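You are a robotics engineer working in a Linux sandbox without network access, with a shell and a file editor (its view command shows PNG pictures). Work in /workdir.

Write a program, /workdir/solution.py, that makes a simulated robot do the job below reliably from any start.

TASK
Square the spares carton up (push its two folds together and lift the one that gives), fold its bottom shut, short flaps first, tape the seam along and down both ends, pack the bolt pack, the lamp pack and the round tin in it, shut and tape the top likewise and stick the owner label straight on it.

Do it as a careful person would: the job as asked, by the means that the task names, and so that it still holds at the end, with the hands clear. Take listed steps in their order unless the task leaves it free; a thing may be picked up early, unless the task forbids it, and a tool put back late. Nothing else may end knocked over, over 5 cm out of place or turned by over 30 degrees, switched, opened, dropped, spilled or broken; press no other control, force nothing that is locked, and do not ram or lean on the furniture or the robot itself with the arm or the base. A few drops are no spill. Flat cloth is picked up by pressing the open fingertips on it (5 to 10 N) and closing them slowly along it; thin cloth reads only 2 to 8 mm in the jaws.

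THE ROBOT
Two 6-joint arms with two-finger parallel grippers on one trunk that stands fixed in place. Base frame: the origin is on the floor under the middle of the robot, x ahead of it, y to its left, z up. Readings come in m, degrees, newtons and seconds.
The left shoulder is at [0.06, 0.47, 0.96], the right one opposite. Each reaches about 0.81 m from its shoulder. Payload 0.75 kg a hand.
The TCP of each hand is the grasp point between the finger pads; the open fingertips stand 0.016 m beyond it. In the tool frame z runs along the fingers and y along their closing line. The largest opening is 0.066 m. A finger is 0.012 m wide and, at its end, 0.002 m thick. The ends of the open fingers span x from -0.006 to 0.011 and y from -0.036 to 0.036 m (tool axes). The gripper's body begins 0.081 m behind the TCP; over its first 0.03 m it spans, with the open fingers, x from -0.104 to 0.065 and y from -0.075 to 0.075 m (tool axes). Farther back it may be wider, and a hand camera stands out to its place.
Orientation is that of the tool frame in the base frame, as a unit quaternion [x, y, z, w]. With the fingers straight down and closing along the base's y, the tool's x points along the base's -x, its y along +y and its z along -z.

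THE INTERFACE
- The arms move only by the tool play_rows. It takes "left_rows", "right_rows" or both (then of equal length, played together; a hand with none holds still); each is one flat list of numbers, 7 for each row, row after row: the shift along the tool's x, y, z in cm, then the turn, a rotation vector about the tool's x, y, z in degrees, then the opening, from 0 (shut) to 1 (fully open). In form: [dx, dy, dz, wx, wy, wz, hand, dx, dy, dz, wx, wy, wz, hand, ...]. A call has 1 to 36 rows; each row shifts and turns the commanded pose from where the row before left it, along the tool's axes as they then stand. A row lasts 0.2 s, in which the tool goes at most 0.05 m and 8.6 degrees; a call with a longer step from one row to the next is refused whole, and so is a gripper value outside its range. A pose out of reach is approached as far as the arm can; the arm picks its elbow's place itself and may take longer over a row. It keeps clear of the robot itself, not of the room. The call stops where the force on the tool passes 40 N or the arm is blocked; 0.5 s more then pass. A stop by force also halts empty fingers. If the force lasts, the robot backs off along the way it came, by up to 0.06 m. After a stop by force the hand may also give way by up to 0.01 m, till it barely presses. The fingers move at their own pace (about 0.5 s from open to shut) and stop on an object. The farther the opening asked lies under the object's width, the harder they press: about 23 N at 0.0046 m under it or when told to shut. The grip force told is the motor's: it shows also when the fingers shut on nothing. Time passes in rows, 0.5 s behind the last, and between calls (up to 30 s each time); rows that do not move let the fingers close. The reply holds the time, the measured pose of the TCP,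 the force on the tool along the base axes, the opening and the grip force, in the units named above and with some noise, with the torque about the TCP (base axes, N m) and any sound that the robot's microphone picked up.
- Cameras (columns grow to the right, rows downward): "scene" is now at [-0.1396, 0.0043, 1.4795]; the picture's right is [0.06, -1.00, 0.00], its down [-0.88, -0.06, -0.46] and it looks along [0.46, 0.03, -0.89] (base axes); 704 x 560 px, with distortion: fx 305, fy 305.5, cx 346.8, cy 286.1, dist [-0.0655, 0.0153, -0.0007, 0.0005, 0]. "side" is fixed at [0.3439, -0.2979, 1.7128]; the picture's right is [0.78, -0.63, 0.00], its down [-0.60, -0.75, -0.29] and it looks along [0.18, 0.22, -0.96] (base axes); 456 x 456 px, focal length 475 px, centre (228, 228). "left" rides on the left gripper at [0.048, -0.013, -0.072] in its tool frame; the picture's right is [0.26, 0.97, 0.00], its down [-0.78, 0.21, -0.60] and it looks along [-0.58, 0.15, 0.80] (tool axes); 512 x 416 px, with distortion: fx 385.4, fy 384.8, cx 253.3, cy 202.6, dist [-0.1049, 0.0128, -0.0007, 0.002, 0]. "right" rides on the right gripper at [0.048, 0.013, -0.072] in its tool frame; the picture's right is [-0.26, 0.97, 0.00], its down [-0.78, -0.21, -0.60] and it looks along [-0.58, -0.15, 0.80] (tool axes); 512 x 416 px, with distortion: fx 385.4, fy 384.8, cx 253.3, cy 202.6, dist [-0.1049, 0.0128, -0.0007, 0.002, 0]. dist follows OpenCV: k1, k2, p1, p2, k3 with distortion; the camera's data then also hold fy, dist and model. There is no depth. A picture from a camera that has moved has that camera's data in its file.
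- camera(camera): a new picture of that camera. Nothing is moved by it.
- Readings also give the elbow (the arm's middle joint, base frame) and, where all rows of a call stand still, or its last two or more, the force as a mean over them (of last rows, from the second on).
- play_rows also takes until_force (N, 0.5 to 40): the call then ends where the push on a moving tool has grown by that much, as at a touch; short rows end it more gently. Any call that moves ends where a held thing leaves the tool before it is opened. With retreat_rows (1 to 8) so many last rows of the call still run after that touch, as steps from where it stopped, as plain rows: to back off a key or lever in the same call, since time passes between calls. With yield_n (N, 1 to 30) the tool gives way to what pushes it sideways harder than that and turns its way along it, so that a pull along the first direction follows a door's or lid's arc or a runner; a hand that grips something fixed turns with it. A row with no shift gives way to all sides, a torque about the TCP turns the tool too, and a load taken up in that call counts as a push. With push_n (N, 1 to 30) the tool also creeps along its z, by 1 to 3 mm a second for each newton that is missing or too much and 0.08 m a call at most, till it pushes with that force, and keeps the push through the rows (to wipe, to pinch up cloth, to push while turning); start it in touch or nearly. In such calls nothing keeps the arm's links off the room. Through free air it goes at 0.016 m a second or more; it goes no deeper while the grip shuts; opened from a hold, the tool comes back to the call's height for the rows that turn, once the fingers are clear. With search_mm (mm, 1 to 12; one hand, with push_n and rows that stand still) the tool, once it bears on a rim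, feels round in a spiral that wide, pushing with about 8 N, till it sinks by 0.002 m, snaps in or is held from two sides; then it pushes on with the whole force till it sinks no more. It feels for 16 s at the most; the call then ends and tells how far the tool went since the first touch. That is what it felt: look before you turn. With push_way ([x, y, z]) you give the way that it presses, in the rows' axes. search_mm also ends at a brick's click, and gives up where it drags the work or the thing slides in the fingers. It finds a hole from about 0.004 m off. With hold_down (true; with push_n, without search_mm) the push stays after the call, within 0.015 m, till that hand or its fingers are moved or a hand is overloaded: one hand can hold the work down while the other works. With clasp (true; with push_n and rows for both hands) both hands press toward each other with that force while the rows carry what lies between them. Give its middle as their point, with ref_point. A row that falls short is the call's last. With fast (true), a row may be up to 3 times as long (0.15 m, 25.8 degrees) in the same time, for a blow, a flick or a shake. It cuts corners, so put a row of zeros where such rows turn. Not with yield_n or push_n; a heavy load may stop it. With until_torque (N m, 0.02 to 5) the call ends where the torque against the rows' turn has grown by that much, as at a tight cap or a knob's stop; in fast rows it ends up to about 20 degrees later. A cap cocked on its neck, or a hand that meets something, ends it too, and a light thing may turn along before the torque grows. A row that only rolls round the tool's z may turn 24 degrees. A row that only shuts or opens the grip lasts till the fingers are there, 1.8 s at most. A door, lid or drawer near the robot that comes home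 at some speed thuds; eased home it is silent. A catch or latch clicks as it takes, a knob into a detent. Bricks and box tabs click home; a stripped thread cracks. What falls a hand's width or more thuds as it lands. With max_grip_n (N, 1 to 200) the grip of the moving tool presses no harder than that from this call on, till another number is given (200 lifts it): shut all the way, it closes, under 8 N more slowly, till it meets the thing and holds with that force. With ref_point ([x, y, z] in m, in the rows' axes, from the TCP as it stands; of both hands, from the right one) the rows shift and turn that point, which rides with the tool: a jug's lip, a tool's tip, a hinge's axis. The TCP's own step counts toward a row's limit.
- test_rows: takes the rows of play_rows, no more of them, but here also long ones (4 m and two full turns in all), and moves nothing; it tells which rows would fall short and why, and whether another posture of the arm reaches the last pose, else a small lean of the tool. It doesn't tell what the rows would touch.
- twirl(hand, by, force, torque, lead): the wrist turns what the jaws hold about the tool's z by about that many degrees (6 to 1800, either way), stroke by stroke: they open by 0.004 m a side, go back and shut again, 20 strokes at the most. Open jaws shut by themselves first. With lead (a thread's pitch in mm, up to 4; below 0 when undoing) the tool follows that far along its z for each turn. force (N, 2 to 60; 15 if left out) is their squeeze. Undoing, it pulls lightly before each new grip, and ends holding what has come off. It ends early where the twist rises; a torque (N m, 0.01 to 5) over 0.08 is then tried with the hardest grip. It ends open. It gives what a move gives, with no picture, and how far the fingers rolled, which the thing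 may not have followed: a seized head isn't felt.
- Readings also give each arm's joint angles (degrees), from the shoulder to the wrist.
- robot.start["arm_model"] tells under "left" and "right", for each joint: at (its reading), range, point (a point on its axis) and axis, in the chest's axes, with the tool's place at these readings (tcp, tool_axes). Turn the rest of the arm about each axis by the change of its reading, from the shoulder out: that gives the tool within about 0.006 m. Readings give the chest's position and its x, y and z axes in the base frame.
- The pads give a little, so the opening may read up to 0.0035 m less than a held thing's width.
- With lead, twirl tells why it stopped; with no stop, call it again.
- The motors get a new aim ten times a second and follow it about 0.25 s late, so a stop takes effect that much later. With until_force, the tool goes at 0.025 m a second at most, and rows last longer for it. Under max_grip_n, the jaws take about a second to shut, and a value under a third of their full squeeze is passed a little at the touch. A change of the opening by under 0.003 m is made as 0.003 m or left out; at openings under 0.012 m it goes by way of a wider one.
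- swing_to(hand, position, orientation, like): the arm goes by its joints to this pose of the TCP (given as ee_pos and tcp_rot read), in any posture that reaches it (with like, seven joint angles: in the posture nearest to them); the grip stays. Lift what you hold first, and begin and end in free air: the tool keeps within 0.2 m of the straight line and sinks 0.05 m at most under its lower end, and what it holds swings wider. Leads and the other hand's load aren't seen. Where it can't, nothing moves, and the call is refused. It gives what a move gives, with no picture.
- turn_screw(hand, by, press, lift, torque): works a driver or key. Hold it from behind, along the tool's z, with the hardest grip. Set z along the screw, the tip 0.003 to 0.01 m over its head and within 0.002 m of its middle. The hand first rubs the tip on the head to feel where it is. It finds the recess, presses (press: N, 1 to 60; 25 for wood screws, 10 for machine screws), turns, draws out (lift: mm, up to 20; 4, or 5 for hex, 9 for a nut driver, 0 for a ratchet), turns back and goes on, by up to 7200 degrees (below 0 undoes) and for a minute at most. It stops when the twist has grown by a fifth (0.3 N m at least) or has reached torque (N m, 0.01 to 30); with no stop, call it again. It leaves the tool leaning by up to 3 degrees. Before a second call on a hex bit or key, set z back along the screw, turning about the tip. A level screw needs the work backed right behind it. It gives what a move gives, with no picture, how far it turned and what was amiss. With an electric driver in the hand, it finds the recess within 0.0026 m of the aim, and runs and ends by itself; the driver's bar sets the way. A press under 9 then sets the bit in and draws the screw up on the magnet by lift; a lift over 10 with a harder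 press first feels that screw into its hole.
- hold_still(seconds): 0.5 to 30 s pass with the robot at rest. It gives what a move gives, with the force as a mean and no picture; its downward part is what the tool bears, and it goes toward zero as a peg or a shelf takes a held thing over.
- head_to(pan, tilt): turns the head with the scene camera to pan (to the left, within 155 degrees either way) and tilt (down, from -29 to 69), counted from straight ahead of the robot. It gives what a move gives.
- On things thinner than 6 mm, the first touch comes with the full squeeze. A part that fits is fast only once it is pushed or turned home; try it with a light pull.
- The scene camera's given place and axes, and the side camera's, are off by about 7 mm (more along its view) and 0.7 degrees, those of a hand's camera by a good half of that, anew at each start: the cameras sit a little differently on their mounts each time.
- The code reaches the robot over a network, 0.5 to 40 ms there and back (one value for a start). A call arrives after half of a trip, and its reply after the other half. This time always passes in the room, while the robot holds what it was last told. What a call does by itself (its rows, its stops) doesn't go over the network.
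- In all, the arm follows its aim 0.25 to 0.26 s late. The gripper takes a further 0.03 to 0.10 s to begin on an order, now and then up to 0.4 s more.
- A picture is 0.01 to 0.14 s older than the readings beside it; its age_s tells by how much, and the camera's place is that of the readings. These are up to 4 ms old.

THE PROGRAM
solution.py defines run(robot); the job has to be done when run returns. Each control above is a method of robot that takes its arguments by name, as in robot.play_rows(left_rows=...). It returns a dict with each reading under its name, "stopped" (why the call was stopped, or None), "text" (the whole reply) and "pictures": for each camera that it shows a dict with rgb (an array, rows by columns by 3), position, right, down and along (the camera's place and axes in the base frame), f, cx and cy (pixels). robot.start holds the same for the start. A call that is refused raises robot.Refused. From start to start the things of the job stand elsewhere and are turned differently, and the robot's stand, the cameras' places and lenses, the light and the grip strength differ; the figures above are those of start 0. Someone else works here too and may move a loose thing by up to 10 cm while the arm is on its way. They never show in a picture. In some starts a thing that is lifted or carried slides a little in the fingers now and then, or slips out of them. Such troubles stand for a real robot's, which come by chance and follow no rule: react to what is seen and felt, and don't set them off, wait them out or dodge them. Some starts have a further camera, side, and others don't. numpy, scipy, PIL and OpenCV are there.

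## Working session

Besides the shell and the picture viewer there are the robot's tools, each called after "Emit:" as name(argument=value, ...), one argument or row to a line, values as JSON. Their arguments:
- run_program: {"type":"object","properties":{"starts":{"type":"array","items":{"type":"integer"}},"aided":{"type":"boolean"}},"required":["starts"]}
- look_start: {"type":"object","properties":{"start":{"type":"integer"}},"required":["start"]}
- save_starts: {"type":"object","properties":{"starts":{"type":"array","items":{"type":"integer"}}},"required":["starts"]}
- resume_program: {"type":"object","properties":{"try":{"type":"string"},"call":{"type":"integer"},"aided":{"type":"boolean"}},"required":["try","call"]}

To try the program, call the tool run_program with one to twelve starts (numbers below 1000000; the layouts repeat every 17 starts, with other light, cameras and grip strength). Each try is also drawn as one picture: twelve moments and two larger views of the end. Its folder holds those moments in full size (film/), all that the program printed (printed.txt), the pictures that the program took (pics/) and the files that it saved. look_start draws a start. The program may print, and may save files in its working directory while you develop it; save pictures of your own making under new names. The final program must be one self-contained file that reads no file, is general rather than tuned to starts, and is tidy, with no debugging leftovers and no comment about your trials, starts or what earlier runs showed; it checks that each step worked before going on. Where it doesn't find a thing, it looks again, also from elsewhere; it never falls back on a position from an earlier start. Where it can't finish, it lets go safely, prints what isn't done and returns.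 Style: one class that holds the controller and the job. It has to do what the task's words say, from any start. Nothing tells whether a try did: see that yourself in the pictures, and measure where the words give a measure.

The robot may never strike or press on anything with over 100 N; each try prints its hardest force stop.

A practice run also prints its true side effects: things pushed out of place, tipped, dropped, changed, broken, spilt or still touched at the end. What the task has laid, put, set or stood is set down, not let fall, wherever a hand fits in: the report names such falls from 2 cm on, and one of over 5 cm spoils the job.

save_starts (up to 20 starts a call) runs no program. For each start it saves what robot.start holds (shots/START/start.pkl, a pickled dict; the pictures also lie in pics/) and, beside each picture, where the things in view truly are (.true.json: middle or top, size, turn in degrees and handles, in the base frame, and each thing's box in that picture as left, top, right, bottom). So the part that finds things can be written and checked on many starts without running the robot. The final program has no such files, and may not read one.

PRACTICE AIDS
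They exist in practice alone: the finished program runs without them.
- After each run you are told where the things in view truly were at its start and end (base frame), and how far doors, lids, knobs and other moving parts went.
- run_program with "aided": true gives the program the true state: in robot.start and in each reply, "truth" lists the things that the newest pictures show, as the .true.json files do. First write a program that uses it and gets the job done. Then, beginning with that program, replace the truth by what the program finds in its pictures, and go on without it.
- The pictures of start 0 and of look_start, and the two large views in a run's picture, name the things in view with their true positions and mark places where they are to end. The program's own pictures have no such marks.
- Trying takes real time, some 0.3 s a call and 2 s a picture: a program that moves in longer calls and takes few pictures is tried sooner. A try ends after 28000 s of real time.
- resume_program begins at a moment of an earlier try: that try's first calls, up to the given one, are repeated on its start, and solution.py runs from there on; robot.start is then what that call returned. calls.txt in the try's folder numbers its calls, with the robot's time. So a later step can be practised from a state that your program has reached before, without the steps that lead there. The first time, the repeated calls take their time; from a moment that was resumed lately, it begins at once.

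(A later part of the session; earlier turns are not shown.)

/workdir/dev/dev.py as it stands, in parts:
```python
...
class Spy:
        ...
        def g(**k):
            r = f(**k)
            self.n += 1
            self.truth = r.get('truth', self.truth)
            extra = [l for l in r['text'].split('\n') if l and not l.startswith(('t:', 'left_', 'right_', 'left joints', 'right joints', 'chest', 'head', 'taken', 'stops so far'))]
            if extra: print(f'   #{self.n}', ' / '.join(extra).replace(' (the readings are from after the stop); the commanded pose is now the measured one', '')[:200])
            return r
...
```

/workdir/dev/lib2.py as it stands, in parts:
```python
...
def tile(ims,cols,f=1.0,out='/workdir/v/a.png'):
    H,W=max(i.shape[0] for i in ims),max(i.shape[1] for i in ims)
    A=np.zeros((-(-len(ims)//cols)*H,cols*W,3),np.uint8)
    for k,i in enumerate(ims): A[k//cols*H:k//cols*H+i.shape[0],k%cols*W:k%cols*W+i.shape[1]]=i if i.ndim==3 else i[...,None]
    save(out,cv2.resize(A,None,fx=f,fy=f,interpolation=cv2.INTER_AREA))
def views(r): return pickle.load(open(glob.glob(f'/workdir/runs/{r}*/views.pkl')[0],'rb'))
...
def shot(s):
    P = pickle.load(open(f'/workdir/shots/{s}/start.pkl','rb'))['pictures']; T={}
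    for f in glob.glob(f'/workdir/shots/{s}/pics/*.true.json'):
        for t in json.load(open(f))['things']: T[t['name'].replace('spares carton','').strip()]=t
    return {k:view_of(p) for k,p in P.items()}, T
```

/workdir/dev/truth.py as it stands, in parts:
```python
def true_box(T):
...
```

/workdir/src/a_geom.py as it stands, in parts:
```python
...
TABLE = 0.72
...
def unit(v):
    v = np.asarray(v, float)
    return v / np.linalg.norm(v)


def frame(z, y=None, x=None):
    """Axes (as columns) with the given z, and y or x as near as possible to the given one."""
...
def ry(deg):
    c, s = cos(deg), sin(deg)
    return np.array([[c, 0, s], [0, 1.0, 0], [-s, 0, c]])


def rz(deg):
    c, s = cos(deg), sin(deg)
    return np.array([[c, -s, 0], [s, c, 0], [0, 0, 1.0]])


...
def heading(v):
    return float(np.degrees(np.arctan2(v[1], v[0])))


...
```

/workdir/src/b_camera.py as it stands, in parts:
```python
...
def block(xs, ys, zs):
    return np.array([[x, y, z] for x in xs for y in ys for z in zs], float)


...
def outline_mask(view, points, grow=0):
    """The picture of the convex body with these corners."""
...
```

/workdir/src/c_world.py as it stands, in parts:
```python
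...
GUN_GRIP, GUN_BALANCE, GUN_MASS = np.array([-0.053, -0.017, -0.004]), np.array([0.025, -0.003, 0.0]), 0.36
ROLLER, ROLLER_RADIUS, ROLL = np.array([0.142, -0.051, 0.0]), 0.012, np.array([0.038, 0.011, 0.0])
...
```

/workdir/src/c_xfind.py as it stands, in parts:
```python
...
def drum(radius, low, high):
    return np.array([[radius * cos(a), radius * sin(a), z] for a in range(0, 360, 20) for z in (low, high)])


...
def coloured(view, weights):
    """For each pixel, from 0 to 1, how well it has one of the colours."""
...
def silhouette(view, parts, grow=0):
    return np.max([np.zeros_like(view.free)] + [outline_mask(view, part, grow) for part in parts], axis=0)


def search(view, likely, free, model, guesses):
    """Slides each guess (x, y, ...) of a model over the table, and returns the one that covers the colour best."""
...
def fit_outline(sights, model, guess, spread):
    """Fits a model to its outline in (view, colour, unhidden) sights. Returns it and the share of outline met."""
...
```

```bash
cd /workdir && cat src/j_tape.py src/k_pack.py src/l_label.py; cat dev/dev.py dev/truth.py dev/dog.py mk dev/t.sh dev/p.sh
```

```text
    # ----------------------------------------------------------------- taping

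    def gun_ways(self, grips):
        """The waypoints that reach the lying gun and raise it head down, and which of the grips they use."""
        gun, options = self.things['gun'], []
        for (k, grip), swivel in itertools.product(enumerate(grips), range(0, -23, -2)):
            G = rz(swivel) @ gun.R
            hold = way(gun.p + gun.R @ grip.p, G @ grip.R, 0.05)
            ways = [moved(hold, 0.08 * Z), hold]
            for pitch, swing in ((12, 5), (24, 15), (36, 30), (48, 48)):
                spot = hold.p - G[:, 0] * max(0, hold.p[0] - 0.47) * pitch / 48
                spot[2] = TABLE - 0.004 - ((GUN_SKIN - grip.p) @ ry(pitch)[2]).min()
                ways.append(way(spot, rz(-swing) @ G @ ry(pitch) @ grip.R, 0.0))
            ways.append(way(ways[-1].p + 0.06 * Z, rz(-75) @ G @ ry(70) @ grip.R, 0.0))
            options.append((1e-4 * abs(swivel) + 1e-3 * k, ways, (ways, grip)))
        return self.choose('right', options, self.around('gun'))

    def carry_gun(self, grip):
        """Notes how the hand sits on the gun, in the gun's axes."""
        arm, self.gun_grip = self.arm['right'], grip
        arm.load = (GUN_MASS, (GUN_BALANCE - grip.p) @ grip.R)
        arm.held, arm.nose = (GUN_SKIN - grip.p) @ grip.R, (ROLLER - grip.p) @ grip.R

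    def take_gun(self):
        ways, grip = self.gun_ways([way(GUN_GRIP, ry(-tilt) @ frame(-Z, -Y)) for tilt in (0, 6, 12, 20)])
        self.travel(right=ways)
        self.settle('right')
        self.move(right=ways[1], speed=0.08)
        self.jaws(right=0.0)
        self.note('gripped')
        self.carry_gun(grip)
        self.move(right=ways[2:], speed=0.08)

    def put_gun_back(self):
        ways, _ = self.gun_ways([self.gun_grip])
        self.travel(but=('gun',), right=ways[:1:-1])
        self.move(right=ways[-2:1:-1] + [moved(ways[1], 0, 0.0)], speed=0.08)
        self.unload('right')
        self.jaws(right=0.05)
        self.move(right=ways[0])

    def roller_at(self, along, height, lean, push=(0, 0)):
        """The waypoint that sets the gun's roller over the seam, its handle leant the way of the run."""
        run = self.box.R[:, 0]
        G = frame(np.cross(Z, run), x=-Z * cos(lean) - run * sin(lean))
        spot = self.box.p + along * run + (HIGH / 2 + BOARD / 2 + height) * Z
        return way(spot + G @ (self.gun_grip.p - ROLLER), G @ self.gun_grip.R, None, push[0] * run + push[1] * Z)

    def roll(self, *stops, speed=0.04):
        """Takes the roller through stops given as for roller_at, and tells whether tape was heard to come off."""
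        self.move(speed=speed, spin=22, right=[self.roller_at(*stop) for stop in stops])
        self.note(f'{np.round(stops[-1][:3], 3)}')
        return 'rip' in self.sounds

    def start_tape(self):
        """Lays the tape up the far end and onto the top, clear of the step where the long flaps end."""
        r, far = ROLLER_RADIUS, -LONG / 2 - BOARD - ROLLER_RADIUS
        beside = [(far - 0.025, 0.04, 12), (far - 0.015, -0.058, 10)]
        self.travel(but=('gun',), right=[self.roller_at(*stop) for stop in
                                         (*beside, (far, r, -12), (-far, r, 15), (-far, -0.06, 55))])
        self.see_gun_in_hand()
        self.roll(*beside, speed=0.1)
        self.settle('right')
        self.roll((far, -0.058, 10, (4, 0)), (far, -0.014, 15, (4, 0)), (far, -0.002, 12, (2, 0)))
        self.roll((far + 0.006, r + 0.01, 4, (0, 1)), (far + 0.027, r + 0.008, -10), (far + 0.032, r, -12, (0.5, -6)))
        self.roll((-0.035, r, -12, (0.5, -7)))

    def end_tape(self):
        """Lays the tape on to the near end and down it, and cuts it with the blade."""
        r, near = ROLLER_RADIUS, LONG / 2 + BOARD + ROLLER_RADIUS
        self.roll((near - 0.042, r, 6, (0.5, -7)), (near - 0.02, r, 15, (0, -4)), speed=0.05)
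        self.roll((near, r, 35), (near + 0.007, 0.002, 55), (near + 0.007, -0.009, 55))
        for height, force in ((-0.01, 4), (-0.007, 4.5), (-0.012, 6), (-0.006, 6)):
            if self.roll((near, height, 55, (-force, 0))):
                break
        self.roll((near, -0.016, 55, (-5, 0)), (near, -0.053, 52, (-5, 0)), speed=0.03)
        for lean in (45, 40, 35, 30):
            self.roll((near + 4e-4 * max(0, 42 - lean), -0.057, lean, (-4, 0)))
            if 'snap' in self.sounds:
                break
        self.roll((near + 0.04, -0.057, 33), (near + 0.05, 0.04, 20), speed=0.08)

    def tape_seam(self):
        """Rolls the tape up the far end, along the seam and down the near end, and cuts it there."""
        self.start_tape()
        w = flap(self.box, 3, -42)
        rest = self.flap_push(3, 90, frame(w.along * sin(-20) - w.reach * cos(-20), y=w.face), 0.0, 0.03, 0.02)
        self.move(speed=0.08, left=[self.shifted('left', 0.015 * Z), moved(rest, 0.015 * Z), rest,
                                    way(rest.p, rest.R, push=-12 * Z)])
        self.end_tape()

    # ------------------------------------------------ turning over and packing

    def clasp(self, box, k, spot, tilt, force, off=0.0, twist=0.0):
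        """The waypoint of an open hand with its fingertips on long wall k and its camera toward the wall's middle."""
        w = wall(box, k)
        toward = -np.sign(spot[2]) * box.R @ ry(twist) @ Z
        R = frame(toward * sin(tilt) - w.out * cos(tilt), x=toward)
        off += BOARD / 2 - min(x * R[:, 0] @ w.out for x in (-0.002, 0.009))
        return tip_way(w.p + box.R @ spot + off * w.out, R, JAW, -force * w.out + 0.06 * force * Z)

    def rolled(self, roll, lift):
        """The carton, shut at one end, rolled so far from standing on its flaps and so high over the table."""
        box = carton(np.zeros(3), rz(175) @ ry(-roll), 90, [[90] * 4, [0] * 4])
        corners = np.vstack([corners_of(part) for part in panels(box)])
        box.p = np.array([self.depth - 0.01, -0.05, 0]) - (corners.min(0) + corners.max(0)) / 2
        box.p[2] = TABLE + lift - corners[:, 2].min()
        return box

    def turn_over(self, force=8.0):
        """Clasps the carton between the fingertips and rolls it onto its end, and then onto its bottom."""
        first, second = np.array([0.03, 0, 0.01]), np.array([0.03, 0, -0.033])
        box, side, done = self.box, self.rolled(90, -0.002), self.rolled(180, -0.002)
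        steps = [[(box, first, 16, 0, 0.02)], [(box, first, 10, 0), (box, first, 10, force)],
                 [(carton(box.p + 0.02 * Z, box.R), first, 10, force)]
                 + [(self.rolled(roll, 0.02), first, 10 - roll / 9, force) for roll in range(0, 91, 15)],
                 [(side, first, 0, force), (side, first, 0, 0), (side, first, 0, 0, 0.015)],
                 [(side, first, 0, 0, 0.015, 90), (side, second, 0, 0, 0.015)],
                 [(side, second, 0, 0), (side, second, 0, force)],
                 [(self.rolled(roll, 0.02), second, roll / 8 - 11.25, force) for roll in range(90, 181, 15)],
                 [(done, second, 11, force), (done, second, 11, 0), (done, second, 20, 0, 0.012)],
                 [(self.rolled(180, 0.06), second, 35, 0, 0.03)]]
        ways = [{hand: [self.clasp(stage, k, *rest) for stage, *rest in step] for hand, k in zip(HANDS, (3, 1))}
                for step in steps]
        self.travel(**{hand: [w for step in ways for w in step[hand]] for hand in HANDS})
        self.settle(*HANDS, within=0.003)
        for step, speed in zip(ways[1:], (0.03, 0.08, 0.04, 0.1, 0.03, 0.08, 0.04, 0.1)):
            self.move(speed=speed, spin=400 * speed, **step)
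            self.note('roll', ['scene'])
        self.box = carton(done.p + 0.002 * Z, done.R @ ry(180), 90, done.flaps[::-1])

    def pack(self, name):
        """Takes a thing gently by its sides and sets it down in the carton, the hand leant so that it fits in."""
        thing, (size, lowered, set_down) = self.things[name], GOODS[name]
        hand, tin = HANDS[int(thing.p[1] < 0)], name == 'round tin'
        grip = tip_way([0.0 if tin else 0.04 - size[0] / 2, 0, size[2] / 2 - 0.017],
                       ry(33) @ frame(-Z, x=-X) if tin else ry(27) @ frame(-Z, x=X))
        options = []
        for turn in range(0, 360, 15 if tin else 180):
            Q = thing.R @ rz(turn)
            hold = way(thing.p + Q @ grip.p, Q @ grip.R, JAW)
            ways = [moved(hold, 0.05 * Z), hold, moved(hold, 0.08 * Z)]
            options.append((0.002 * (1 + Q[0, 0]), ways, ways))
        ways = self.choose(hand, options, [FURNITURE[1], *self.around(name)])
        self.travel(**{hand: ways, HANDS[hand == 'left']: None})
        self.settle(hand)
        self.move(speed=0.06, **{hand: ways[1]})
        self.jaws(10, **{hand: 0.0})
        self.note('gripped', ['scene'])
        arm = self.arm[hand]
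        arm.held, arm.load = (skin(corners_of(body((0, 0, 0), np.eye(3), size))) - grip.p) @ grip.R, (0.05, np.zeros(3))
        del self.things[name]
        self.move(speed=0.08, **{hand: moved(ways[2], 0, 0.0)})
        self.note('lifted', ['scene'])
        Q = self.box.R @ rz(0 if tin else 90)

        def inside(along, height, opening=None):
            spot = self.box.p + self.box.R @ [along, 0 if tin else -0.035, height + size[2] - 0.017 - (LOW - BOARD) / 2]
            return tip_way(spot, Q @ grip.R, opening)

        ways = [inside(0.0, 0.2), inside(lowered, 0.13), inside(lowered, 0.006), inside(set_down, 0.003), inside(set_down, -0.003)]
        self.travel(**{hand: ways})
        self.settle(hand)
        self.note('above', ['scene', hand])
        self.move(speed=0.08, **{hand: ways[1:3]})
        self.note('down', ['scene', hand])
        self.move(speed=0.03, **{hand: ways[3:]})
        self.note('set', ['scene', hand])
        self.unload(hand)
        self.jaws(200, **{hand: size[1] + 0.006})
        self.move(speed=0.1, **{hand: [inside(set_down, 0.03), inside(lowered, 0.05), *ways[1::-1]]})
        self.note('out', ['scene', hand])

    # ------------------------------------------------------------- labelling

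    def on_label(self, along, across, height):
        """A spot by its place from the middle of where the label belongs: lengthwise, beside the seam."""
        return self.box.p + self.box.R @ [along, 0.042 + across, (HIGH + BOARD) / 2 + height]

    def laying(self, side):
        """The waypoints that bring the hanging label's free end onto the carton and lower the rest about it."""
        return [way(self.on_label(0.1125 * cos(slope) - 0.057, 0, 0.1125 * sin(slope) + lift),
                    self.box.R @ rz(180) @ ry(tilt) @ frame(X, y=side * Z), 0.0)
                for slope, tilt, lift in ((37, 25, 0.03), (37, 25, 0), (28, 24, 0), (19, 24, 0), (10, 24, 0))]

    def take_label(self):
        """Pinches the label where it stands out from the feeder, and peels it off."""
        label, options = self.things['label'], []
        for side in (1, -1):
            R = label.R @ ry(25) @ frame(X, y=side * Z)
            hold = tip_way(label.p + label.R @ [-0.041, 0, -0.002], R, 0.03)
            ways = [moved(hold, -0.035 * R[:, 2] - 0.008 * Z), hold, moved(hold, label.R @ [-0.03, 0, 0.075], 0.0),
                    moved(hold, label.R @ [-0.03, 0, 0.13], 0.0)]
            options.append((0.0, ways + self.laying(side), (ways, side)))
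        ways, side = self.choose('left', options, [*FURNITURE, *self.around('label', 'feeder', 'carton')])
        self.travel(left=ways + self.laying(side))
        self.settle('left')
        self.move(left=ways[1], speed=0.05)
        self.jaws(left=0.0)
        self.move(left=ways[2:], speed=0.05)
        del self.things['label']
        return side

    def dab(self, along, across, height=0.0, force=0.0):
        """The waypoint of the right hand's two fingertips on the label."""
        R = self.box.R @ rx(-24) @ frame(-Z, x=Y)
        return tip_way(self.on_label(along, across, height) - 0.009 * R[:, 0], R, 0.03, -force * Z)

    def stick_label(self, side):
        ways = self.laying(side)
        self.move(left=ways[0], speed=0.12)
        self.settle('left')
        self.note('above', ['scene'])
        self.move(left=ways[1], speed=0.03)
        self.note('touch', ['scene'])
        self.move(left=ways[2:], speed=0.03)
        self.note('laid', ['scene'])
        self.travel(right=[self.dab(-0.03, 0, 0.03)])
        self.move(right=[self.dab(-0.03, 0), self.dab(-0.03, 0, force=10)], speed=0.04)
        self.note('pressed', ['right'])
        self.move(left=self.shifted('left', 0, 0.012))
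        self.note('open', ['right'])
        self.move(left=[self.shifted('left', self.box.R @ by) for by in ([0.03, 0, 0], [0.05, 0, 0.03])], speed=0.03)
        self.note('off', ['right'])
        self.travel(left=None)
        self.move(speed=0.06, right=[self.dab(-0.03, 0, 0.008)] + [
            self.dab(along, across, height, force)
            for across, along in itertools.product((0, 0.022, -0.022), (-0.03, -0.015, 0.015, 0.032))
            for height, force in ((0.008, 0), (0, 6), (0, 12), (0, 12), (0, 12), (0.008, 0), (0.008, 0))])
        self.move(right=self.shifted('right', 0.05 * Z))

import pickle, time, traceback
np.set_printoptions(precision=4, suppress=True, linewidth=200)
DOWN = frame(-Z, Y)
class Spy:
    def __init__(self, robot, n=0):
        self.r, self.n, self.start, self.Refused = robot, n, robot.start, robot.Refused
        self.truth = robot.start.get('truth', [])
    def __getattr__(self, name):
        f = getattr(self.r, name)
        def g(**k):
            r = f(**k)
            self.n += 1
            self.truth = r.get('truth', self.truth)
            extra = [l for l in r['text'].split('\n') if l and not l.startswith(('t:', 'left_', 'right_', 'left joints', 'right joints', 'chest', 'head', 'taken', 'stops so far'))]
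            if extra: print(f'   #{self.n}', ' / '.join(extra).replace(' (the readings are from after the stop); the commanded pose is now the measured one', '')[:200])
            return r
        return g

class Dev(Packer):
    def __init__(self, robot, resume=None, call=0):
        Packer.__init__(self, Spy(robot, call))
        self.states = {}
        if resume:
            import glob
            S = pickle.load(open(glob.glob(f'/workdir/runs/{resume}*/states.pkl')[0], 'rb'))
            k = max(n for n in S if n <= call)
            self.__dict__.update(pickle.loads(S[k]))
            self.states = {n: v for n, v in S.items() if n <= k}
            for a in self.arm.values(): a.__dict__.setdefault('held', np.zeros((0, 3))); a.__dict__.setdefault('nose', np.zeros(3))
    def keep(self):
        self.states[self.robot.n] = pickle.dumps({k: v for k, v in self.__dict__.items() if k not in ('robot', 'reply', 'states') and not k.startswith('_') and not callable(v)})
    def play(self, paths, **o):
        r = Packer.play(self, paths, **o)
        self.keep()
        return r
    def move(self, speed=0.15, spin=35.0, options=None, **goals):
        try:
            return Packer.move(self, speed, spin, options, **goals)
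        except RuntimeError:
            for h, g in goals.items():
                print('   from', h, self.arm[h].q.round())
                for w in (g if isinstance(g, list) else [g])[:14]:
                    q = self.solve(h, w.p, w.R); print('   ', w.p, None if q is None else q.round())
            raise
    def look(self, camera):
        v = Packer.look(self, camera)
        v.truth, v.n = self.T(), self.robot.n
        v.tools = {h: self.pose(h) for h in HANDS}
        self._views = getattr(self, '_views', []) + [v]
        return v
    def T(self):
        return {t['name'].replace('spares carton', '').strip(): t for t in self.robot.truth}
    def see(self, tag, cams=(), hands=HANDS):
        for c in cams: self.robot.camera(camera=c) if c == 'side' else self.look(c)
        T = self.T()
        s = f"#{self.robot.n} {tag}"
        for h in hands:
            p, R = self.pose(h)
            s += f" {h[0].upper()}{(p*1000).round().astype(int)}e{((p-self.aim(h)[0])*1000).round().astype(int)}F{np.round(self.force(h)).astype(int)}w{self.width(h)*1000:.0f}"
        c = true_box(T)
        if c: s += ' | ' + show(c)
        s += ' ' + ' '.join(''.join(w[0] for w in n.split()[:2]) + f"{t['now']:.0f}" for n, t in sorted(T.items()) if 'flap' in n and abs(t['now']) > 1.5)
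        for n in WATCH:
            if n in T: s += f" {n[:4]}{(np.array(T[n]['centre'])*1000).round().astype(int)}y{T[n]['yaw']:.0f}"
        print(' '.join(s.split()).replace('[ ', '['), flush=True)
        self.keep()
        return T

def run(robot):
    b = Dev(robot, *RESUME)
    try:
        main(b)
    except Exception:
        print(''.join(traceback.format_exc().splitlines(True)[-12:]))
    pickle.dump(b.states, open('states.pkl', 'wb'))
    b.keep(); pickle.dump(b.states, open('states.pkl', 'wb'))
    pickle.dump(getattr(b, '_views', []), open('views.pkl', 'wb'))
    if QUIET: print('\n' * 3000)
RESUME = ()
WATCH = ()
QUIET = False
def peek(b, hand, eye, target, tag='v'):
    best = None
    for a in range(0, 360, 20):
        w = looking(hand, np.array(eye, float), target, rz(a) @ X + 0.01 * Z)
        q = b.solve(hand, w.p, w.R)
        if margin(q) > 3:
            low = min(p[:, 2].min() for p in b.arm_parts(hand, q, JAW))
            s = min(low, 0.80) - 0.0001 * np.abs(q - b.arm[hand].q).sum()
            if low > 0.785 and (best is None or s > best[0]): best = (s, q)
    if best is None: print('no view', eye); return
    b.swing(**{hand: (best[1], None)}); b.see(tag, [hand], hands=[hand])
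def _note(self, tag, cams=()): print(tag) if cams is None else self.see(tag, cams)
Dev.note = _note
FAKE = False
def sync(b, tag='sync'):
    T = b.see(tag, ['scene', 'side'] if 'side' in b.robot.start['pictures'] or SIDECAM else ['scene'], [])
    if not FAKE and true_box(T):
        b.box = true_box(T)
        if b.box.R[2, 2] > 0.99: b.box.R = rz(heading(b.box.R[:, 0]))
SIDECAM = True
def _follow(self, hand, ways):
    r = Packer.follow(self, hand, ways)
    if r is None and VERBOSE:
        print('  no:', ' | '.join(f"{np.linalg.norm(w.p - HAND * w.R[:, 2] - SHOULDER[hand]):.3f}" + ('' if self.solve(hand, w.p, w.R) is None else str(self.solve(hand, w.p, w.R)[[1, 3, 4, 5]].round().astype(int).tolist())) for w in ways[:3] + ways[-2:]))
    return r
Dev.follow = _follow
VERBOSE = False
def true_grip(b):
    t = b.T().get('red tape gun')
    if not t: return b.gun_grip
    p, R = b.pose('right')
    c, h = (np.array(t['centre']) - p) @ R, (np.array(t['handles'][0]) - p) @ R
    x = unit((c - h) * [1, 0, 1]); G = np.column_stack([x, -Y, np.cross(x, -Y)])
    return way(-c @ G, G.T)
def gun(b, tag, cams=()):
    b.see(tag, cams)
    t = b.T().get('red tape gun')
    if not t: return
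    p, R = b.pose('right'); G = R @ b.gun_grip.R.T
    c, h = np.array(t['centre']), np.array(t['handles'][0])
    u, v = G @ unit([0.0943, 0.017, 0]), unit(c - h)
    w = np.degrees(np.arcsin(np.cross(u, v))); G2 = turned(w) @ G
    r = (c + G2 @ ROLLER - b.box.p) @ b.box.R - (HIGH / 2 + BOARD / 2) * Z
    print('    roller', (r * 1000).round().astype(int).tolist(), 'grip', ((p - c) @ G2 * 1000).round().astype(int).tolist(), 'pitch,twist', (w @ G)[1:].round(1).tolist(),
          'lean', round(np.degrees(np.arctan2(-G2[:, 0] @ b.box.R[:, 0], -G2[2, 0]))), 'M', (np.array(b.reply['right_moment']) @ G).round(2).tolist(), 'w', b.width('right'), b.reply.get('right_grasp_force'))
def _note(self, tag, cams=()):
    if cams is None: print(tag)
    elif self.arm['right'].load[0] == GUN_MASS: gun(self, tag, cams)
    else: self.see(tag, cams)
Dev.note = _note
def _gih(self):
    gun(self, 'in hand', ['right']); self.carry_gun(true_grip(self))
if not hasattr(Packer, 'see_gun_in_hand'): Dev.see_gun_in_hand = _gih

def true_box(T):
    names = ('left', 'back', 'right', 'front')
    flaps = [[T.get(f'{n} {e} flap', {}).get('now', 0) for n in names] for e in ('top', 'bottom')]
    def pairs(skew):
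        P = panels(carton(np.zeros(3), np.eye(3), skew, flaps)); A = []; B = []
        for k, n in enumerate(names):
            t = T.get('' if n == 'front' else n + ' wall')
            if t: A.append(P[k].p); B.append(t['centre'])
            for j, e in enumerate(('top', 'bottom')):
                t, f = T.get(f'{n} {e} flap'), P[4 + 4 * j + k]
                if t: A += [f.p, f.p - f.R[:, 1] * FLAP / 2]; B += [t['centre'], t['pivot']]
        return np.array(A), np.array(B)
    sk = [180 - t['now'] if n == 'back wall' else t['now'] for n, t in T.items() if n.endswith(' wall')]
    best = None
    for skew in sk[:1] or range(2, 179):
        A, B = pairs(skew)
        if len(A) < 4: return None
        u, _, vt = np.linalg.svd((B - B.mean(0)).T @ (A - A.mean(0)))
        R = u @ np.diag([1, 1, np.linalg.det(u @ vt)]) @ vt; p = B.mean(0) - R @ A.mean(0)
        e = np.abs(A @ R.T + p - B).max()
        if best is None or e < best[0]: best = (e, carton(p, R, skew, flaps))
    c = best[1]; c.err = best[0]
    if c.R[2, 2] < -0.7:
        c.R = c.R @ rx(180); c.skew = 180 - c.skew; c.flaps = c.flaps[::-1][:, [0, 3, 2, 1]]
    if c.R[2, 2] > 0.7 and c.R[:, 0] @ (Y - 0.8 * X) < 0:
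        c.R = c.R @ rz(180); c.flaps = c.flaps[:, [2, 3, 0, 1]]
    return c
def show(c):
    return f"C{(c.p*1000).round().astype(int)} h{heading(c.R[:,0]):.0f} r{np.degrees(np.arcsin(c.R[2,0])):.0f} t{np.degrees(np.arccos(min(1,c.R[2,2]))):.0f} s{c.skew:.0f}"
def true_things(T):
    out = {}
    for n, k in (('bolt pack', 'bolt pack'), ('lamp pack', 'lamp pack'), ('round tin', 'round tin'), ('label feeder', 'feeder'), ('owner label', 'label'), ('red tape gun', 'gun')):
        if n in T: out[k] = body(T[n]['centre'], rz(T[n]['yaw']), T[n]['size'])
    return out
def seed(b, s):
    import glob, json
    T = {}
    for f in glob.glob(f'/workdir/shots/{s}/pics/*.true.json'):
        for t in json.load(open(f))['things']: T[t['name'].replace('spares carton', '').strip()] = t
    T.update(b.T())
    b.box, b.things = true_box(T), true_things(T)
    b.things['leaflet'] = body((b.box.p[0] + 0.32, 0, 0.85), np.eye(3), (0.12, 0.44, 0.27))
import faulthandler as _fh, sys as _sys, signal as _sig
_LIMIT = 600
_fh.dump_traceback_later(_LIMIT + 60, exit=True, file=_sys.__stderr__)
def _late(*a):
    raise TimeoutError('watchdog')
_sig.signal(_sig.SIGALRM, _late); _sig.alarm(_LIMIT)
#!/bin/bash
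cd /workdir; cat dev/dog.py src/[a-y]*.py dev/truth.py dev/dev.py "$@" > solution.py; python3 -m py_compile solution.py; grep -n "^ *while " solution.py; true
#!/bin/bash
# compact print of a run's log
cd /workdir; grep -v '^$' $(ls -d runs/$1*|head -1)/printed.txt | python3 -c "
import sys,re
last={}
for l in sys.stdin:
    l=l.rstrip()
    for k,p in (('L',r' L\[.*?\]w\d+'),('R',r' R\[.*?\]w\d+'),('C',r' \| C.*')):
        m=re.search(p,l)
        if m:
            key=re.sub(r'F\[.*?\]','',m[0]); v=[int(x) for x in re.findall(r'-?\d+',key)]
            if k in last and len(v)==len(last[k]) and max(abs(a-b) for a,b in zip(v,last[k]))<=1: l=l.replace(m[0],'')
            else: last[k]=v
    print(l.replace(' []','')[:220])"
#!/bin/bash
# p.sh run cols scale  cam,index[:crop] ...   (index from the end, 1 = last)
cd /workdir; rm -f v/a.png; d=$(ls -d runs/$1*|head -1)/pics; c=$2; s=$3; shift 3; F=()
for a in "$@"; do k=${a%%:*}; cr=${a#$k}; F+=("$(ls $d/*_${k%%,*}.png | tail -${k##*,} | head -1)$cr"); done
python3 dev/m.py v/a.png $c $s "${F[@]}"
```

```bash
cd /workdir && cat > /tmp/b.py <<'E'
exec(open('/workdir/dev/lib2.py').read())
for s in range(17):
    V,T=shot(s)
    n=[k for k in T if 'leaf' in k or 'sheet' in k or 'instr' in k]
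    tb=true_box(T)
    print(s,list(V),[ (k,np.round(T[k]['centre'],3).tolist(),np.round(T[k]['size'],3).tolist(),round(T[k]['yaw'])) for k in n], tb and (tb.p.round(3), round(heading(tb.R[:,2]))))
print(list(T))
ims=[]
for r in ('011_start1','011_start4'):
    V=views(r); ims.append(V[0].rgb)
tile(ims,2,1)
E
rm -f v/a.png; timeout 100 python3 /tmp/b.py
```

```text
0 ['scene', 'right', 'left', 'side'] [] (array([ 0.478, -0.056,  0.727]), 1)
1 ['scene', 'right', 'left', 'side'] [] (array([ 0.445, -0.035,  0.727]), 0)
2 ['scene', 'right', 'left', 'side'] [] (array([ 0.495, -0.035,  0.727]), 0)
3 ['scene', 'right', 'left', 'side'] [] (array([ 0.495, -0.035,  0.727]), 0)
4 ['scene', 'right', 'left', 'side'] [] (array([ 0.463, -0.057,  0.727]), -6)
5 ['scene', 'right', 'left', 'side'] [] (array([ 0.495, -0.035,  0.727]), 0)
6 ['scene', 'right', 'left', 'side'] [('leaflet', [0.715, 0.005, 0.853], [0.42, 0.193, 0.265], -84)] (array([ 0.387, -0.035,  0.727]), 9)
7 ['scene', 'right', 'left', 'side'] [] (array([ 0.424, -0.049,  0.727]), -3)
8 ['scene', 'right', 'left', 'side'] [] (array([ 0.399, -0.089,  0.727]), -4)
9 ['scene', 'right', 'left', 'side'] [] (array([ 0.495, -0.035,  0.727]), 0)
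10 ['scene', 'right', 'left', 'side'] [] (array([ 0.421, -0.025,  0.727]), 7)
11 ['scene', 'right', 'left', 'side'] [] (array([ 0.478, -0.093,  0.727]), 11)
12 ['scene', 'right', 'left', 'side'] [] (array([ 0.455, -0.039,  0.727]), -3)
13 ['scene', 'right', 'left', 'side'] [] (array([ 0.389, -0.006,  0.727]), -1)
14 ['scene', 'right', 'left', 'side'] [] (array([ 0.495, -0.035,  0.727]), 0)
15 ['scene', 'right', 'left', 'side'] [] (array([ 0.495, -0.035,  0.727]), 0)
16 ['scene', 'right', 'left', 'side'] [] (array([ 0.495, -0.035,  0.727]), 0)
['', 'bolt pack', 'inside', 'lamp pack', 'round tin', 'owner label', 'label feeder', 'back bottom flap', 'front bottom flap', 'left bottom flap', 'back wall', 'left wall', 'left top flap', 'back top flap', 'front top flap']
```

View /workdir/v/a.png

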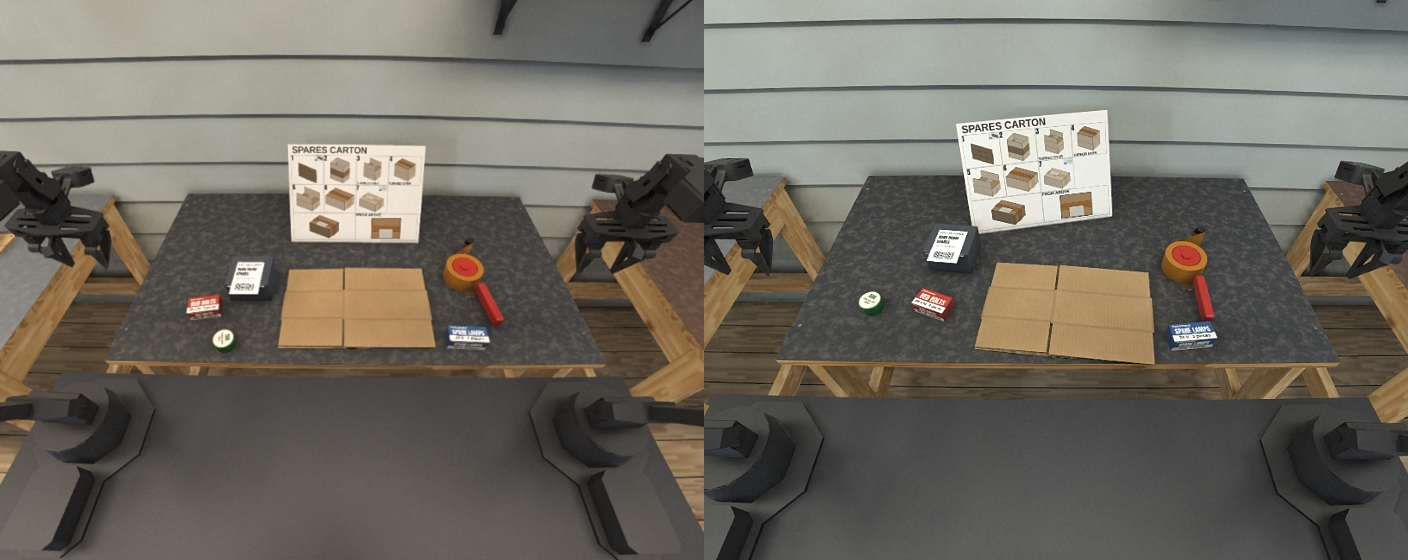

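```bash
cd /workdir && cat > /tmp/b.py <<'E'
exec(open('/workdir/dev/lib2.py').read())
ims=[]
for r,s in (('011_start1',1),('011_start4',4)):
    V=views(r); v=V[0]
    T={}
    for w in V: T.update(getattr(w,'truth',{}))
    print(T.get('leaflet'))
    def model(x):
        return [[x[0],x[1],TABLE]+block((0,.002),(-x[5]/2,x[5]/2),(0,x[4]))@ry(x[3]).T@rz(x[2]).T]
    S=[(w,coloured(w,{'white':1}),w.free*outline_mask(w,block((.2,.98),(-.62,.62),(TABLE,)))) for w in V]
    x=np.array([.7,0])
    for _ in range(2): x=search(*S[0],model,[np.array([*x[:2],g,27,.297,.42]) for g in range(-40,41,10)])
    print(x)
    x1,q=fit_outline(S[:1],model,x,(.02,.02,8,5,.001,.001)); print(x1,q)
    x2,q=fit_outline(S,model,x1,(.02,.02,8,5,.001,.01)); print(x2,q)
    m=silhouette(v,model(x2)); im=v.rgb.copy(); im[(cv2.dilate(m,np.ones((3,3)))-m)>0]=(0,255,255); ims.append(im[80:370,130:570])
tile(ims,2,1.5)
E
rm -f v/a.png; timeout 100 python3 /tmp/b.py
```

```text
None
[ 0.7107 -0.043   0.     27.      0.297   0.42  ]
[ 0.7104 -0.0426 -0.7547 25.7463  0.297   0.4208] 1.0
[ 0.71   -0.0429 -0.6195 26.2864  0.297   0.4215] 0.9558974358974359
None
[ 0.7747  0.0051 10.     27.      0.297   0.42  ]
[ 0.7775  0.0037 11.5719 26.6479  0.297   0.4204] 0.9512195121951219
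[ 0.7771  0.0035 11.5882 24.3752  0.297   0.4204] 0.907258064516129
```

View /workdir/v/a.png

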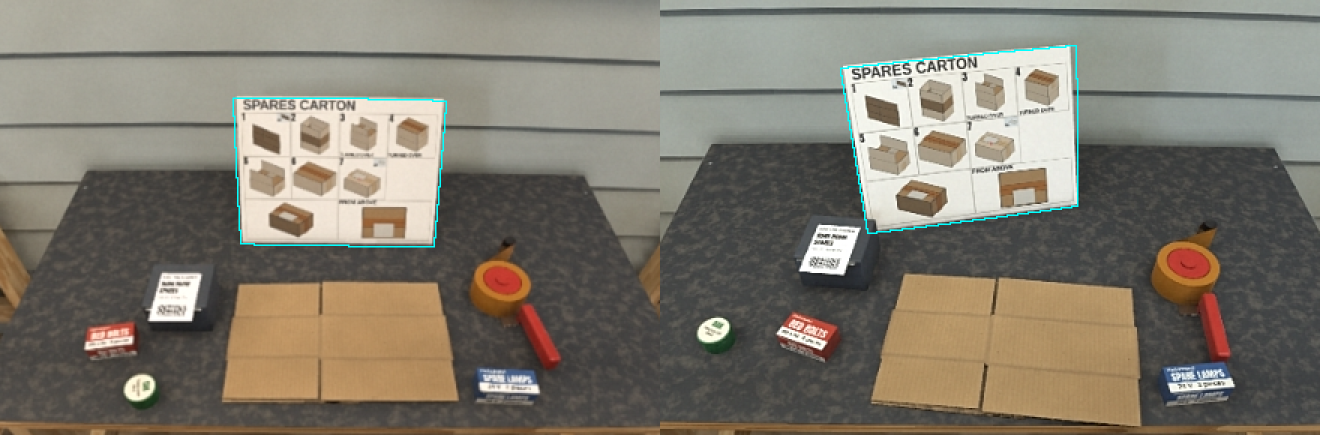

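```bash
cd /workdir && bash dev/t.sh 062 | cut -c1-170 | grep -A1 -E "gripped|in hand|\[" | sed -n '1,200p' | grep -E "roller|in hand|gripped" | cut -c1-130; cat > /tmp/b.py <<'E'
exec(open('/workdir/dev/lib2.py').read())
for r in ('044','053','060','062','065'):
    print(r,[(v.n,v.camera) for v in views(r)])
E
timeout 100 python3 /tmp/b.py
```

```text
#294 gripped R[471 -397 743]e[-2 1 -2]F[-6 -2 4]w22
#298 in hand R[589 -106 1061]e[0 1 -1]F[1 1 0]w22
    roller [-160, -25, 42] grip [-50, -15, 2] pitch,twist [5.8, 0.2] lean 13 M [0.05, -0.18, -0.21] w 0.0218 33.2
    roller [-154, 0, -56] grip [-51, -15, 2] pitch,twist [-0.1, 0.4] lean 11 M [-0.03, -0.12, -0.22] w 0.0218 32.8
    roller [-136, -7, -2] grip [-51, -15, 1] pitch,twist [1.9, 2.2] lean 13 M [0.18, -0.11, 0.17] w 0.0218 33.5
    roller [-101, -1, 11] grip [-52, -14, 2] pitch,twist [0.2, -0.4] lean -13 M [0.13, 0.02, -0.51] w 0.0218 32.2
    roller [-34, 2, 10] grip [-52, -14, 1] pitch,twist [-0.2, -0.4] lean -12 M [-0.12, 0.08, -0.51] w 0.0218 33.3
    roller [117, 7, 11] grip [-52, -14, -2] pitch,twist [-0.5, -0.1] lean 15 M [-0.02, 0.13, -0.12] w 0.0218 32.9
    roller [145, 7, -9] grip [-51, -14, -3] pitch,twist [-0.3, -1.0] lean 54 M [-0.17, -0.14, -0.27] w 0.0218 33.3
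    roller [134, 8, -12] grip [-51, -14, -3] pitch,twist [-0.0, -2.2] lean 54 M [-0.23, -0.14, -0.73] w 0.0221 32.9
    roller [136, 6, -60] grip [-52, -15, -2] pitch,twist [0.6, -4.9] lean 49 M [-0.24, -0.13, -0.81] w 0.0224 32.9
    roller [136, 4, -61] grip [-52, -15, -3] pitch,twist [0.6, -5.1] lean 42 M [0.16, 0.14, -0.67] w 0.0224 33.4
    roller [136, 3, -60] grip [-52, -15, -2] pitch,twist [0.6, -4.7] lean 38 M [0.05, 0.19, -0.49] w 0.0224 32.7
    roller [201, 0, 38] grip [-53, -14, -2] pitch,twist [0.8, -4.5] lean 16 M [0.15, 0.12, -0.09] w 0.0224 32.9
044 [(108, 'scene'), (114, 'right'), (117, 'right')]
053 [(117, 'right'), (141, 'scene')]
060 [(162, 'scene'), (171, 'scene'), (179, 'scene'), (181, 'scene'), (187, 'scene'), (188, 'left'), (190, 'scene'), (191, 'left'), (193, 'scene'), (194, 'left'), (197, 'scene'), (198, 'left'), (199, 'scene'), (205, 'scene'), (207, 'scene'), (212, 'scene'), (213, 'right'), (215, 'scene'), (216, 'right'), (218, 'scene'), (219, 'right'), (222, 'scene'), (223, 'right'), (224, 'scene'), (230, 'scene'), (232, 'scene'), (237, 'scene'), (238, 'left'), (240, 'scene'), (241, 'left'), (243, 'scene'), (244, 'left'), (247, 'scene'), (248, 'left'), (250, 'scene')]
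062 [(264, 'scene'), (287, 'scene'), (298, 'right'), (320, 'scene')]
065 [(331, 'scene'), (333, 'scene'), (335, 'scene'), (338, 'right'), (340, 'right'), (342, 'right'), (345, 'right'), (347, 'right'), (349, 'right'), (352, 'scene')]
```

```bash
cd /workdir && cat > /tmp/b.py <<'E'
exec(open('/workdir/dev/lib2.py').read())
V=views('062'); W=views('060')
tile([V[2].rgb,V[1].rgb[0:416,100:612],V[3].rgb[0:416,100:612],W[0].rgb[0:416,100:612],W[1].rgb[0:416,100:612],W[-1].rgb[0:416,100:612]],3,1)
E
rm -f v/a.png; timeout 100 python3 /tmp/b.py; sed -n '290,300p' runs/062*/calls.txt | cut -c1-100; cat dev/e33.py; cat dev/fake.py
```

```text
290 464.5 s play_rows
291 465.3 s play_rows
292 466.0 s play_rows
293 467.5 s play_rows
294 468.6 s play_rows
295 472.8 s play_rows
296 479.1 s play_rows
297 485.6 s play_rows
298 485.6 s camera
299 487.5 s play_rows
300 488.2 s play_rows
RESUME = ('059_start1', 161)
def main(b):
    global WATCH
    sync(b)
    b.turn_carton(0.415, 0.005, 90)
    b.let_go(*HANDS)
    b.travel(left=None, right=None)
    for n in GOODS:
        sync(b)
        WATCH = [n]
        b.pack(n)
    WATCH = GOODS
    b.travel(left=None, right=None)
    sync(b)
QUIET = True
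import sys, os, pickle, glob
os.makedirs('/tmp/fake', exist_ok=True); os.chdir('/tmp/fake')
exec(compile(open('/workdir/solution.py').read(), 'solution.py', 'exec'))
import linecache; linecache.cache['solution.py'] = (0, None, open('/workdir/solution.py').readlines(), 'solution.py')
class Fake:
    class Refused(Exception): pass
    def __init__(s):
        S = pickle.load(open(glob.glob(f'/workdir/runs/{RESUME[0]}*/states.pkl')[0], 'rb'))
        st = pickle.loads(S[max(n for n in S if n <= RESUME[1])])
        s.pics = pickle.load(open('/workdir/shots/0/start.pkl', 'rb'))['pictures']
        s.c = {h: list(st['arm'][h].command) + [st['arm'][h].grip, st['arm'][h].q] for h in HANDS}; s.t = 0
        s.start = s.reply()
    def reply(s):
        r = dict(stopped=None, text='', pictures=s.pics, t=s.t)
        for h, c in s.c.items():
            q = ik(h, c[0], c[1], c[3])
            if q is not None: c[3] = q
            r.update({h + '_ee_pos': c[0], h + '_tcp_rot': Rotation.from_matrix(c[1]).as_quat(), h + '_gripper_width': max(c[2], 0.003), h + '_force': np.zeros(3), h + '_moment': np.zeros(3), h + '_joint angles': np.insert(c[3], 2, 0)})
        return r
    def play_rows(s, **k):
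        for h, c in s.c.items():
            rows = np.reshape(k.get(h + '_rows', []), (-1, 7))
            for r in rows:
                c[:3] = c[0] + c[1] @ r[:3] / 100, c[1] @ turned(r[3:6]), r[6] * JAW
        s.t += 0.7 + 0.2 * max(len(k.get(h + '_rows', [])) for h in HANDS) / 7
        return s.reply()
    def camera(s, **k): return s.reply()
    head_to = hold_still = camera
if len(sys.argv) < 2: Dev.see = lambda self, tag, *a, **k: print(self.robot.n, tag, end=', ') or {}
LEAST = []; PALM = {}
_play = Dev.play
def _p(self, paths, **o):
    keep = {h: (self.arm[h].q, self.arm[h].grip) for h in HANDS}; m = 1
    for k in range(max(map(len, paths.values()))):
        for h, path in paths.items(): self.arm[h].q, self.arm[h].grip = path[min(k, len(path) - 1)][:2]
        m = min(m, self.room('left', self.arm['left'].q, self.arm['left'].grip, self.other_arm('left')), self.room('right', self.arm['right'].q, self.arm['right'].grip, self.other_arm('right')))
        for h in paths:
            p, R = self.placed(h, self.arm[h].q)
            for i, part in enumerate(panels(self.box) + list(FURNITURE) + list(self.things.values()) if self.box else []):
                g = min(gap(p + PALM_SKIN @ R.T, [part]), gap(self.links(h, self.arm[h].q), [part]) - 0.04)
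                if g < 0.006: PALM[self.robot.n, h[0], i] = min(PALM.get((self.robot.n, h[0], i), 99), round(float(g) * 1000))
    for h in HANDS: self.arm[h].q, self.arm[h].grip = keep[h]
    if m < 0.015: LEAST.append((self.robot.n, round(float(m), 3)))
    return _play(self, paths, **o)
Dev.play = _p
FAKE = True; QUIET = False
f = Fake(); t = time.time(); run(f); print('\nrobot time', round(f.t), 'cpu', round(time.time() - t))
print('least room between the arms', LEAST, 'palm', PALM)
```

View /workdir/v/a.png

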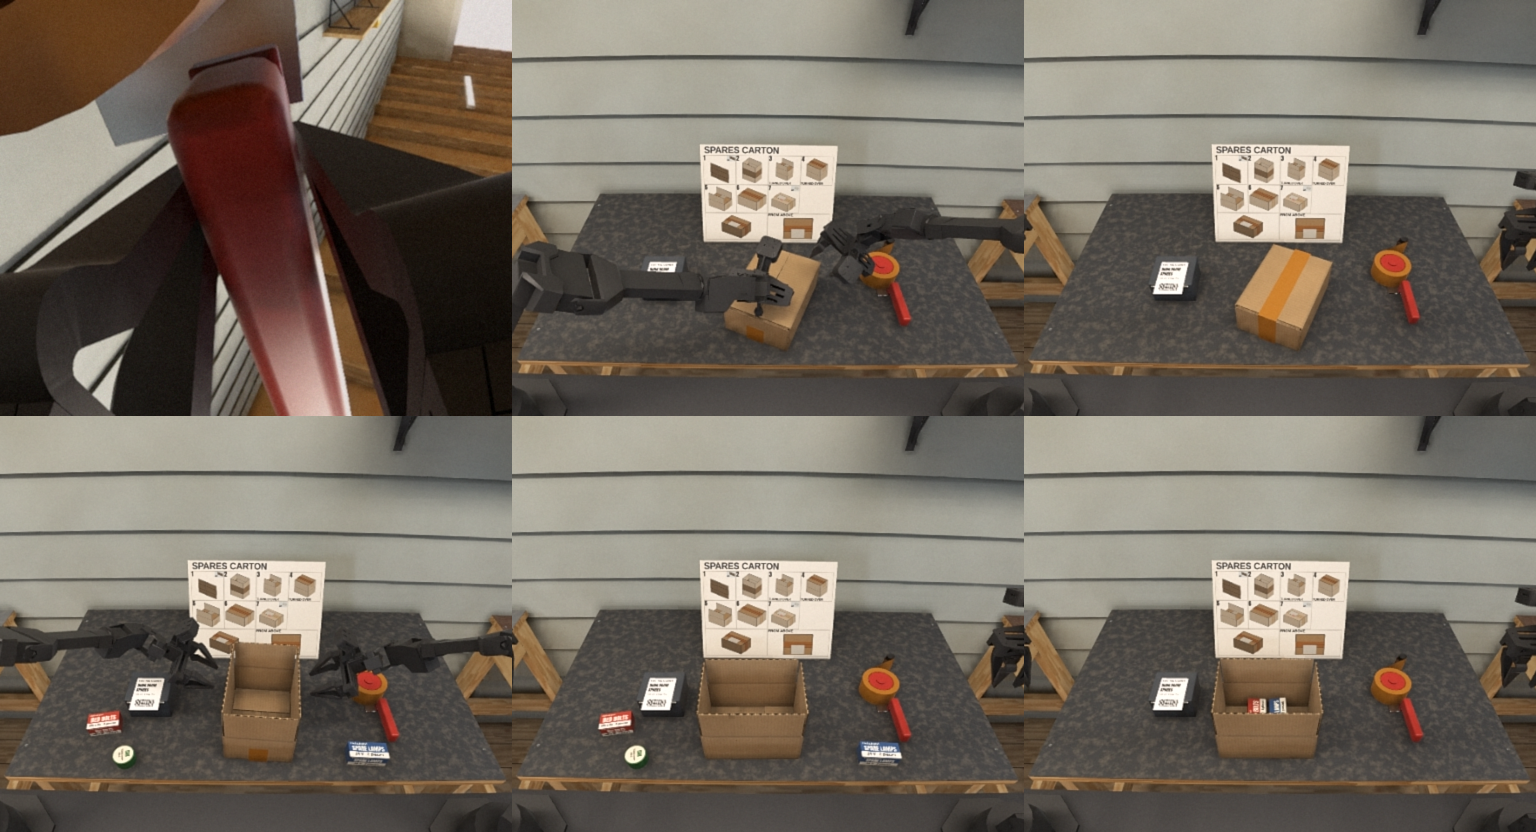

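```bash
cd /workdir && cat > /tmp/b.py <<'E'
exec(open('/workdir/dev/lib2.py').read())
ims=[]
def handle(x0=-0.153,x1=-0.022,y=-0.017,w=.011,h=.015,c=.003):
    return np.vstack([block((x0+c,x1-c),(y-w,y+w),(c-h,h-c)),block((x0+c,x1-c),(y-w+c,y+w-c),(-h,h)),block((x0,x1),(y-w+c,y+w-c),(c-h,h-c))])
PARTS=[ROLL+drum(.052,-.024,.024),handle()]
for r,k in (('044',1),('044',2),('053',0),('062',2)):
    v=views(r)[k]; p,R=v.tools['right']; t=v.truth['red tape gun']
    c,h=(np.array(t['centre'])-p)@R,(np.array(t['handles'][0])-p)@R
    x=unit((c-h)*[1,0,1]); G=np.column_stack([x,-Y,np.cross(x,-Y)]); g=-c@G
    tr=np.array([g[0],g[2],np.degrees(np.arcsin(x[2]))]); print(g*1000,tr[2])
    model=lambda x:[p+(part-[x[0],GUN_GRIP[1],x[1]])@ry(-x[2])@frame(-Z,-Y)@R.T for part in PARTS]
    L=coloured(v,LOOKS['gun'][1])
    x,q=fit_outline([(v,L,v.free)],model,[-.053,-.004,0],(.01,.005,8)); print(x,q)
    im=np.clip(v.rgb*1.8,0,255).astype(np.uint8)
    for xx,col in ((tr,(0,255,0)),(x,(0,255,255))):
        m=silhouette(v,model(xx)); im[(cv2.dilate(m,np.ones((3,3)))-m)>0]=col
    ims.append(im)
    if r!='044': ims.append((L*(100+155*v.free)).astype(np.uint8))
tile(ims,3,.9)
E
rm -f v/a.png; timeout 100 python3 /tmp/b.py
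```

```text
[-46.0908 -22.981    2.3869] 2.7261026260633043
[-0.0491 -0.0038  2.3068] 0.9629629629629629
[-48.8447 -14.2308   4.0004] 6.812206046178326
[-0.0497 -0.0055  4.5226] 0.9310344827586207
[-47.9067 -13.8787   4.2927] 6.5307882115719345
[-0.0499 -0.0054  4.9465] 0.9333333333333333
[-50.4537 -14.866    2.2385] 6.01583053483372
[-0.0518 -0.0067  6.0916] 0.8571428571428571
```

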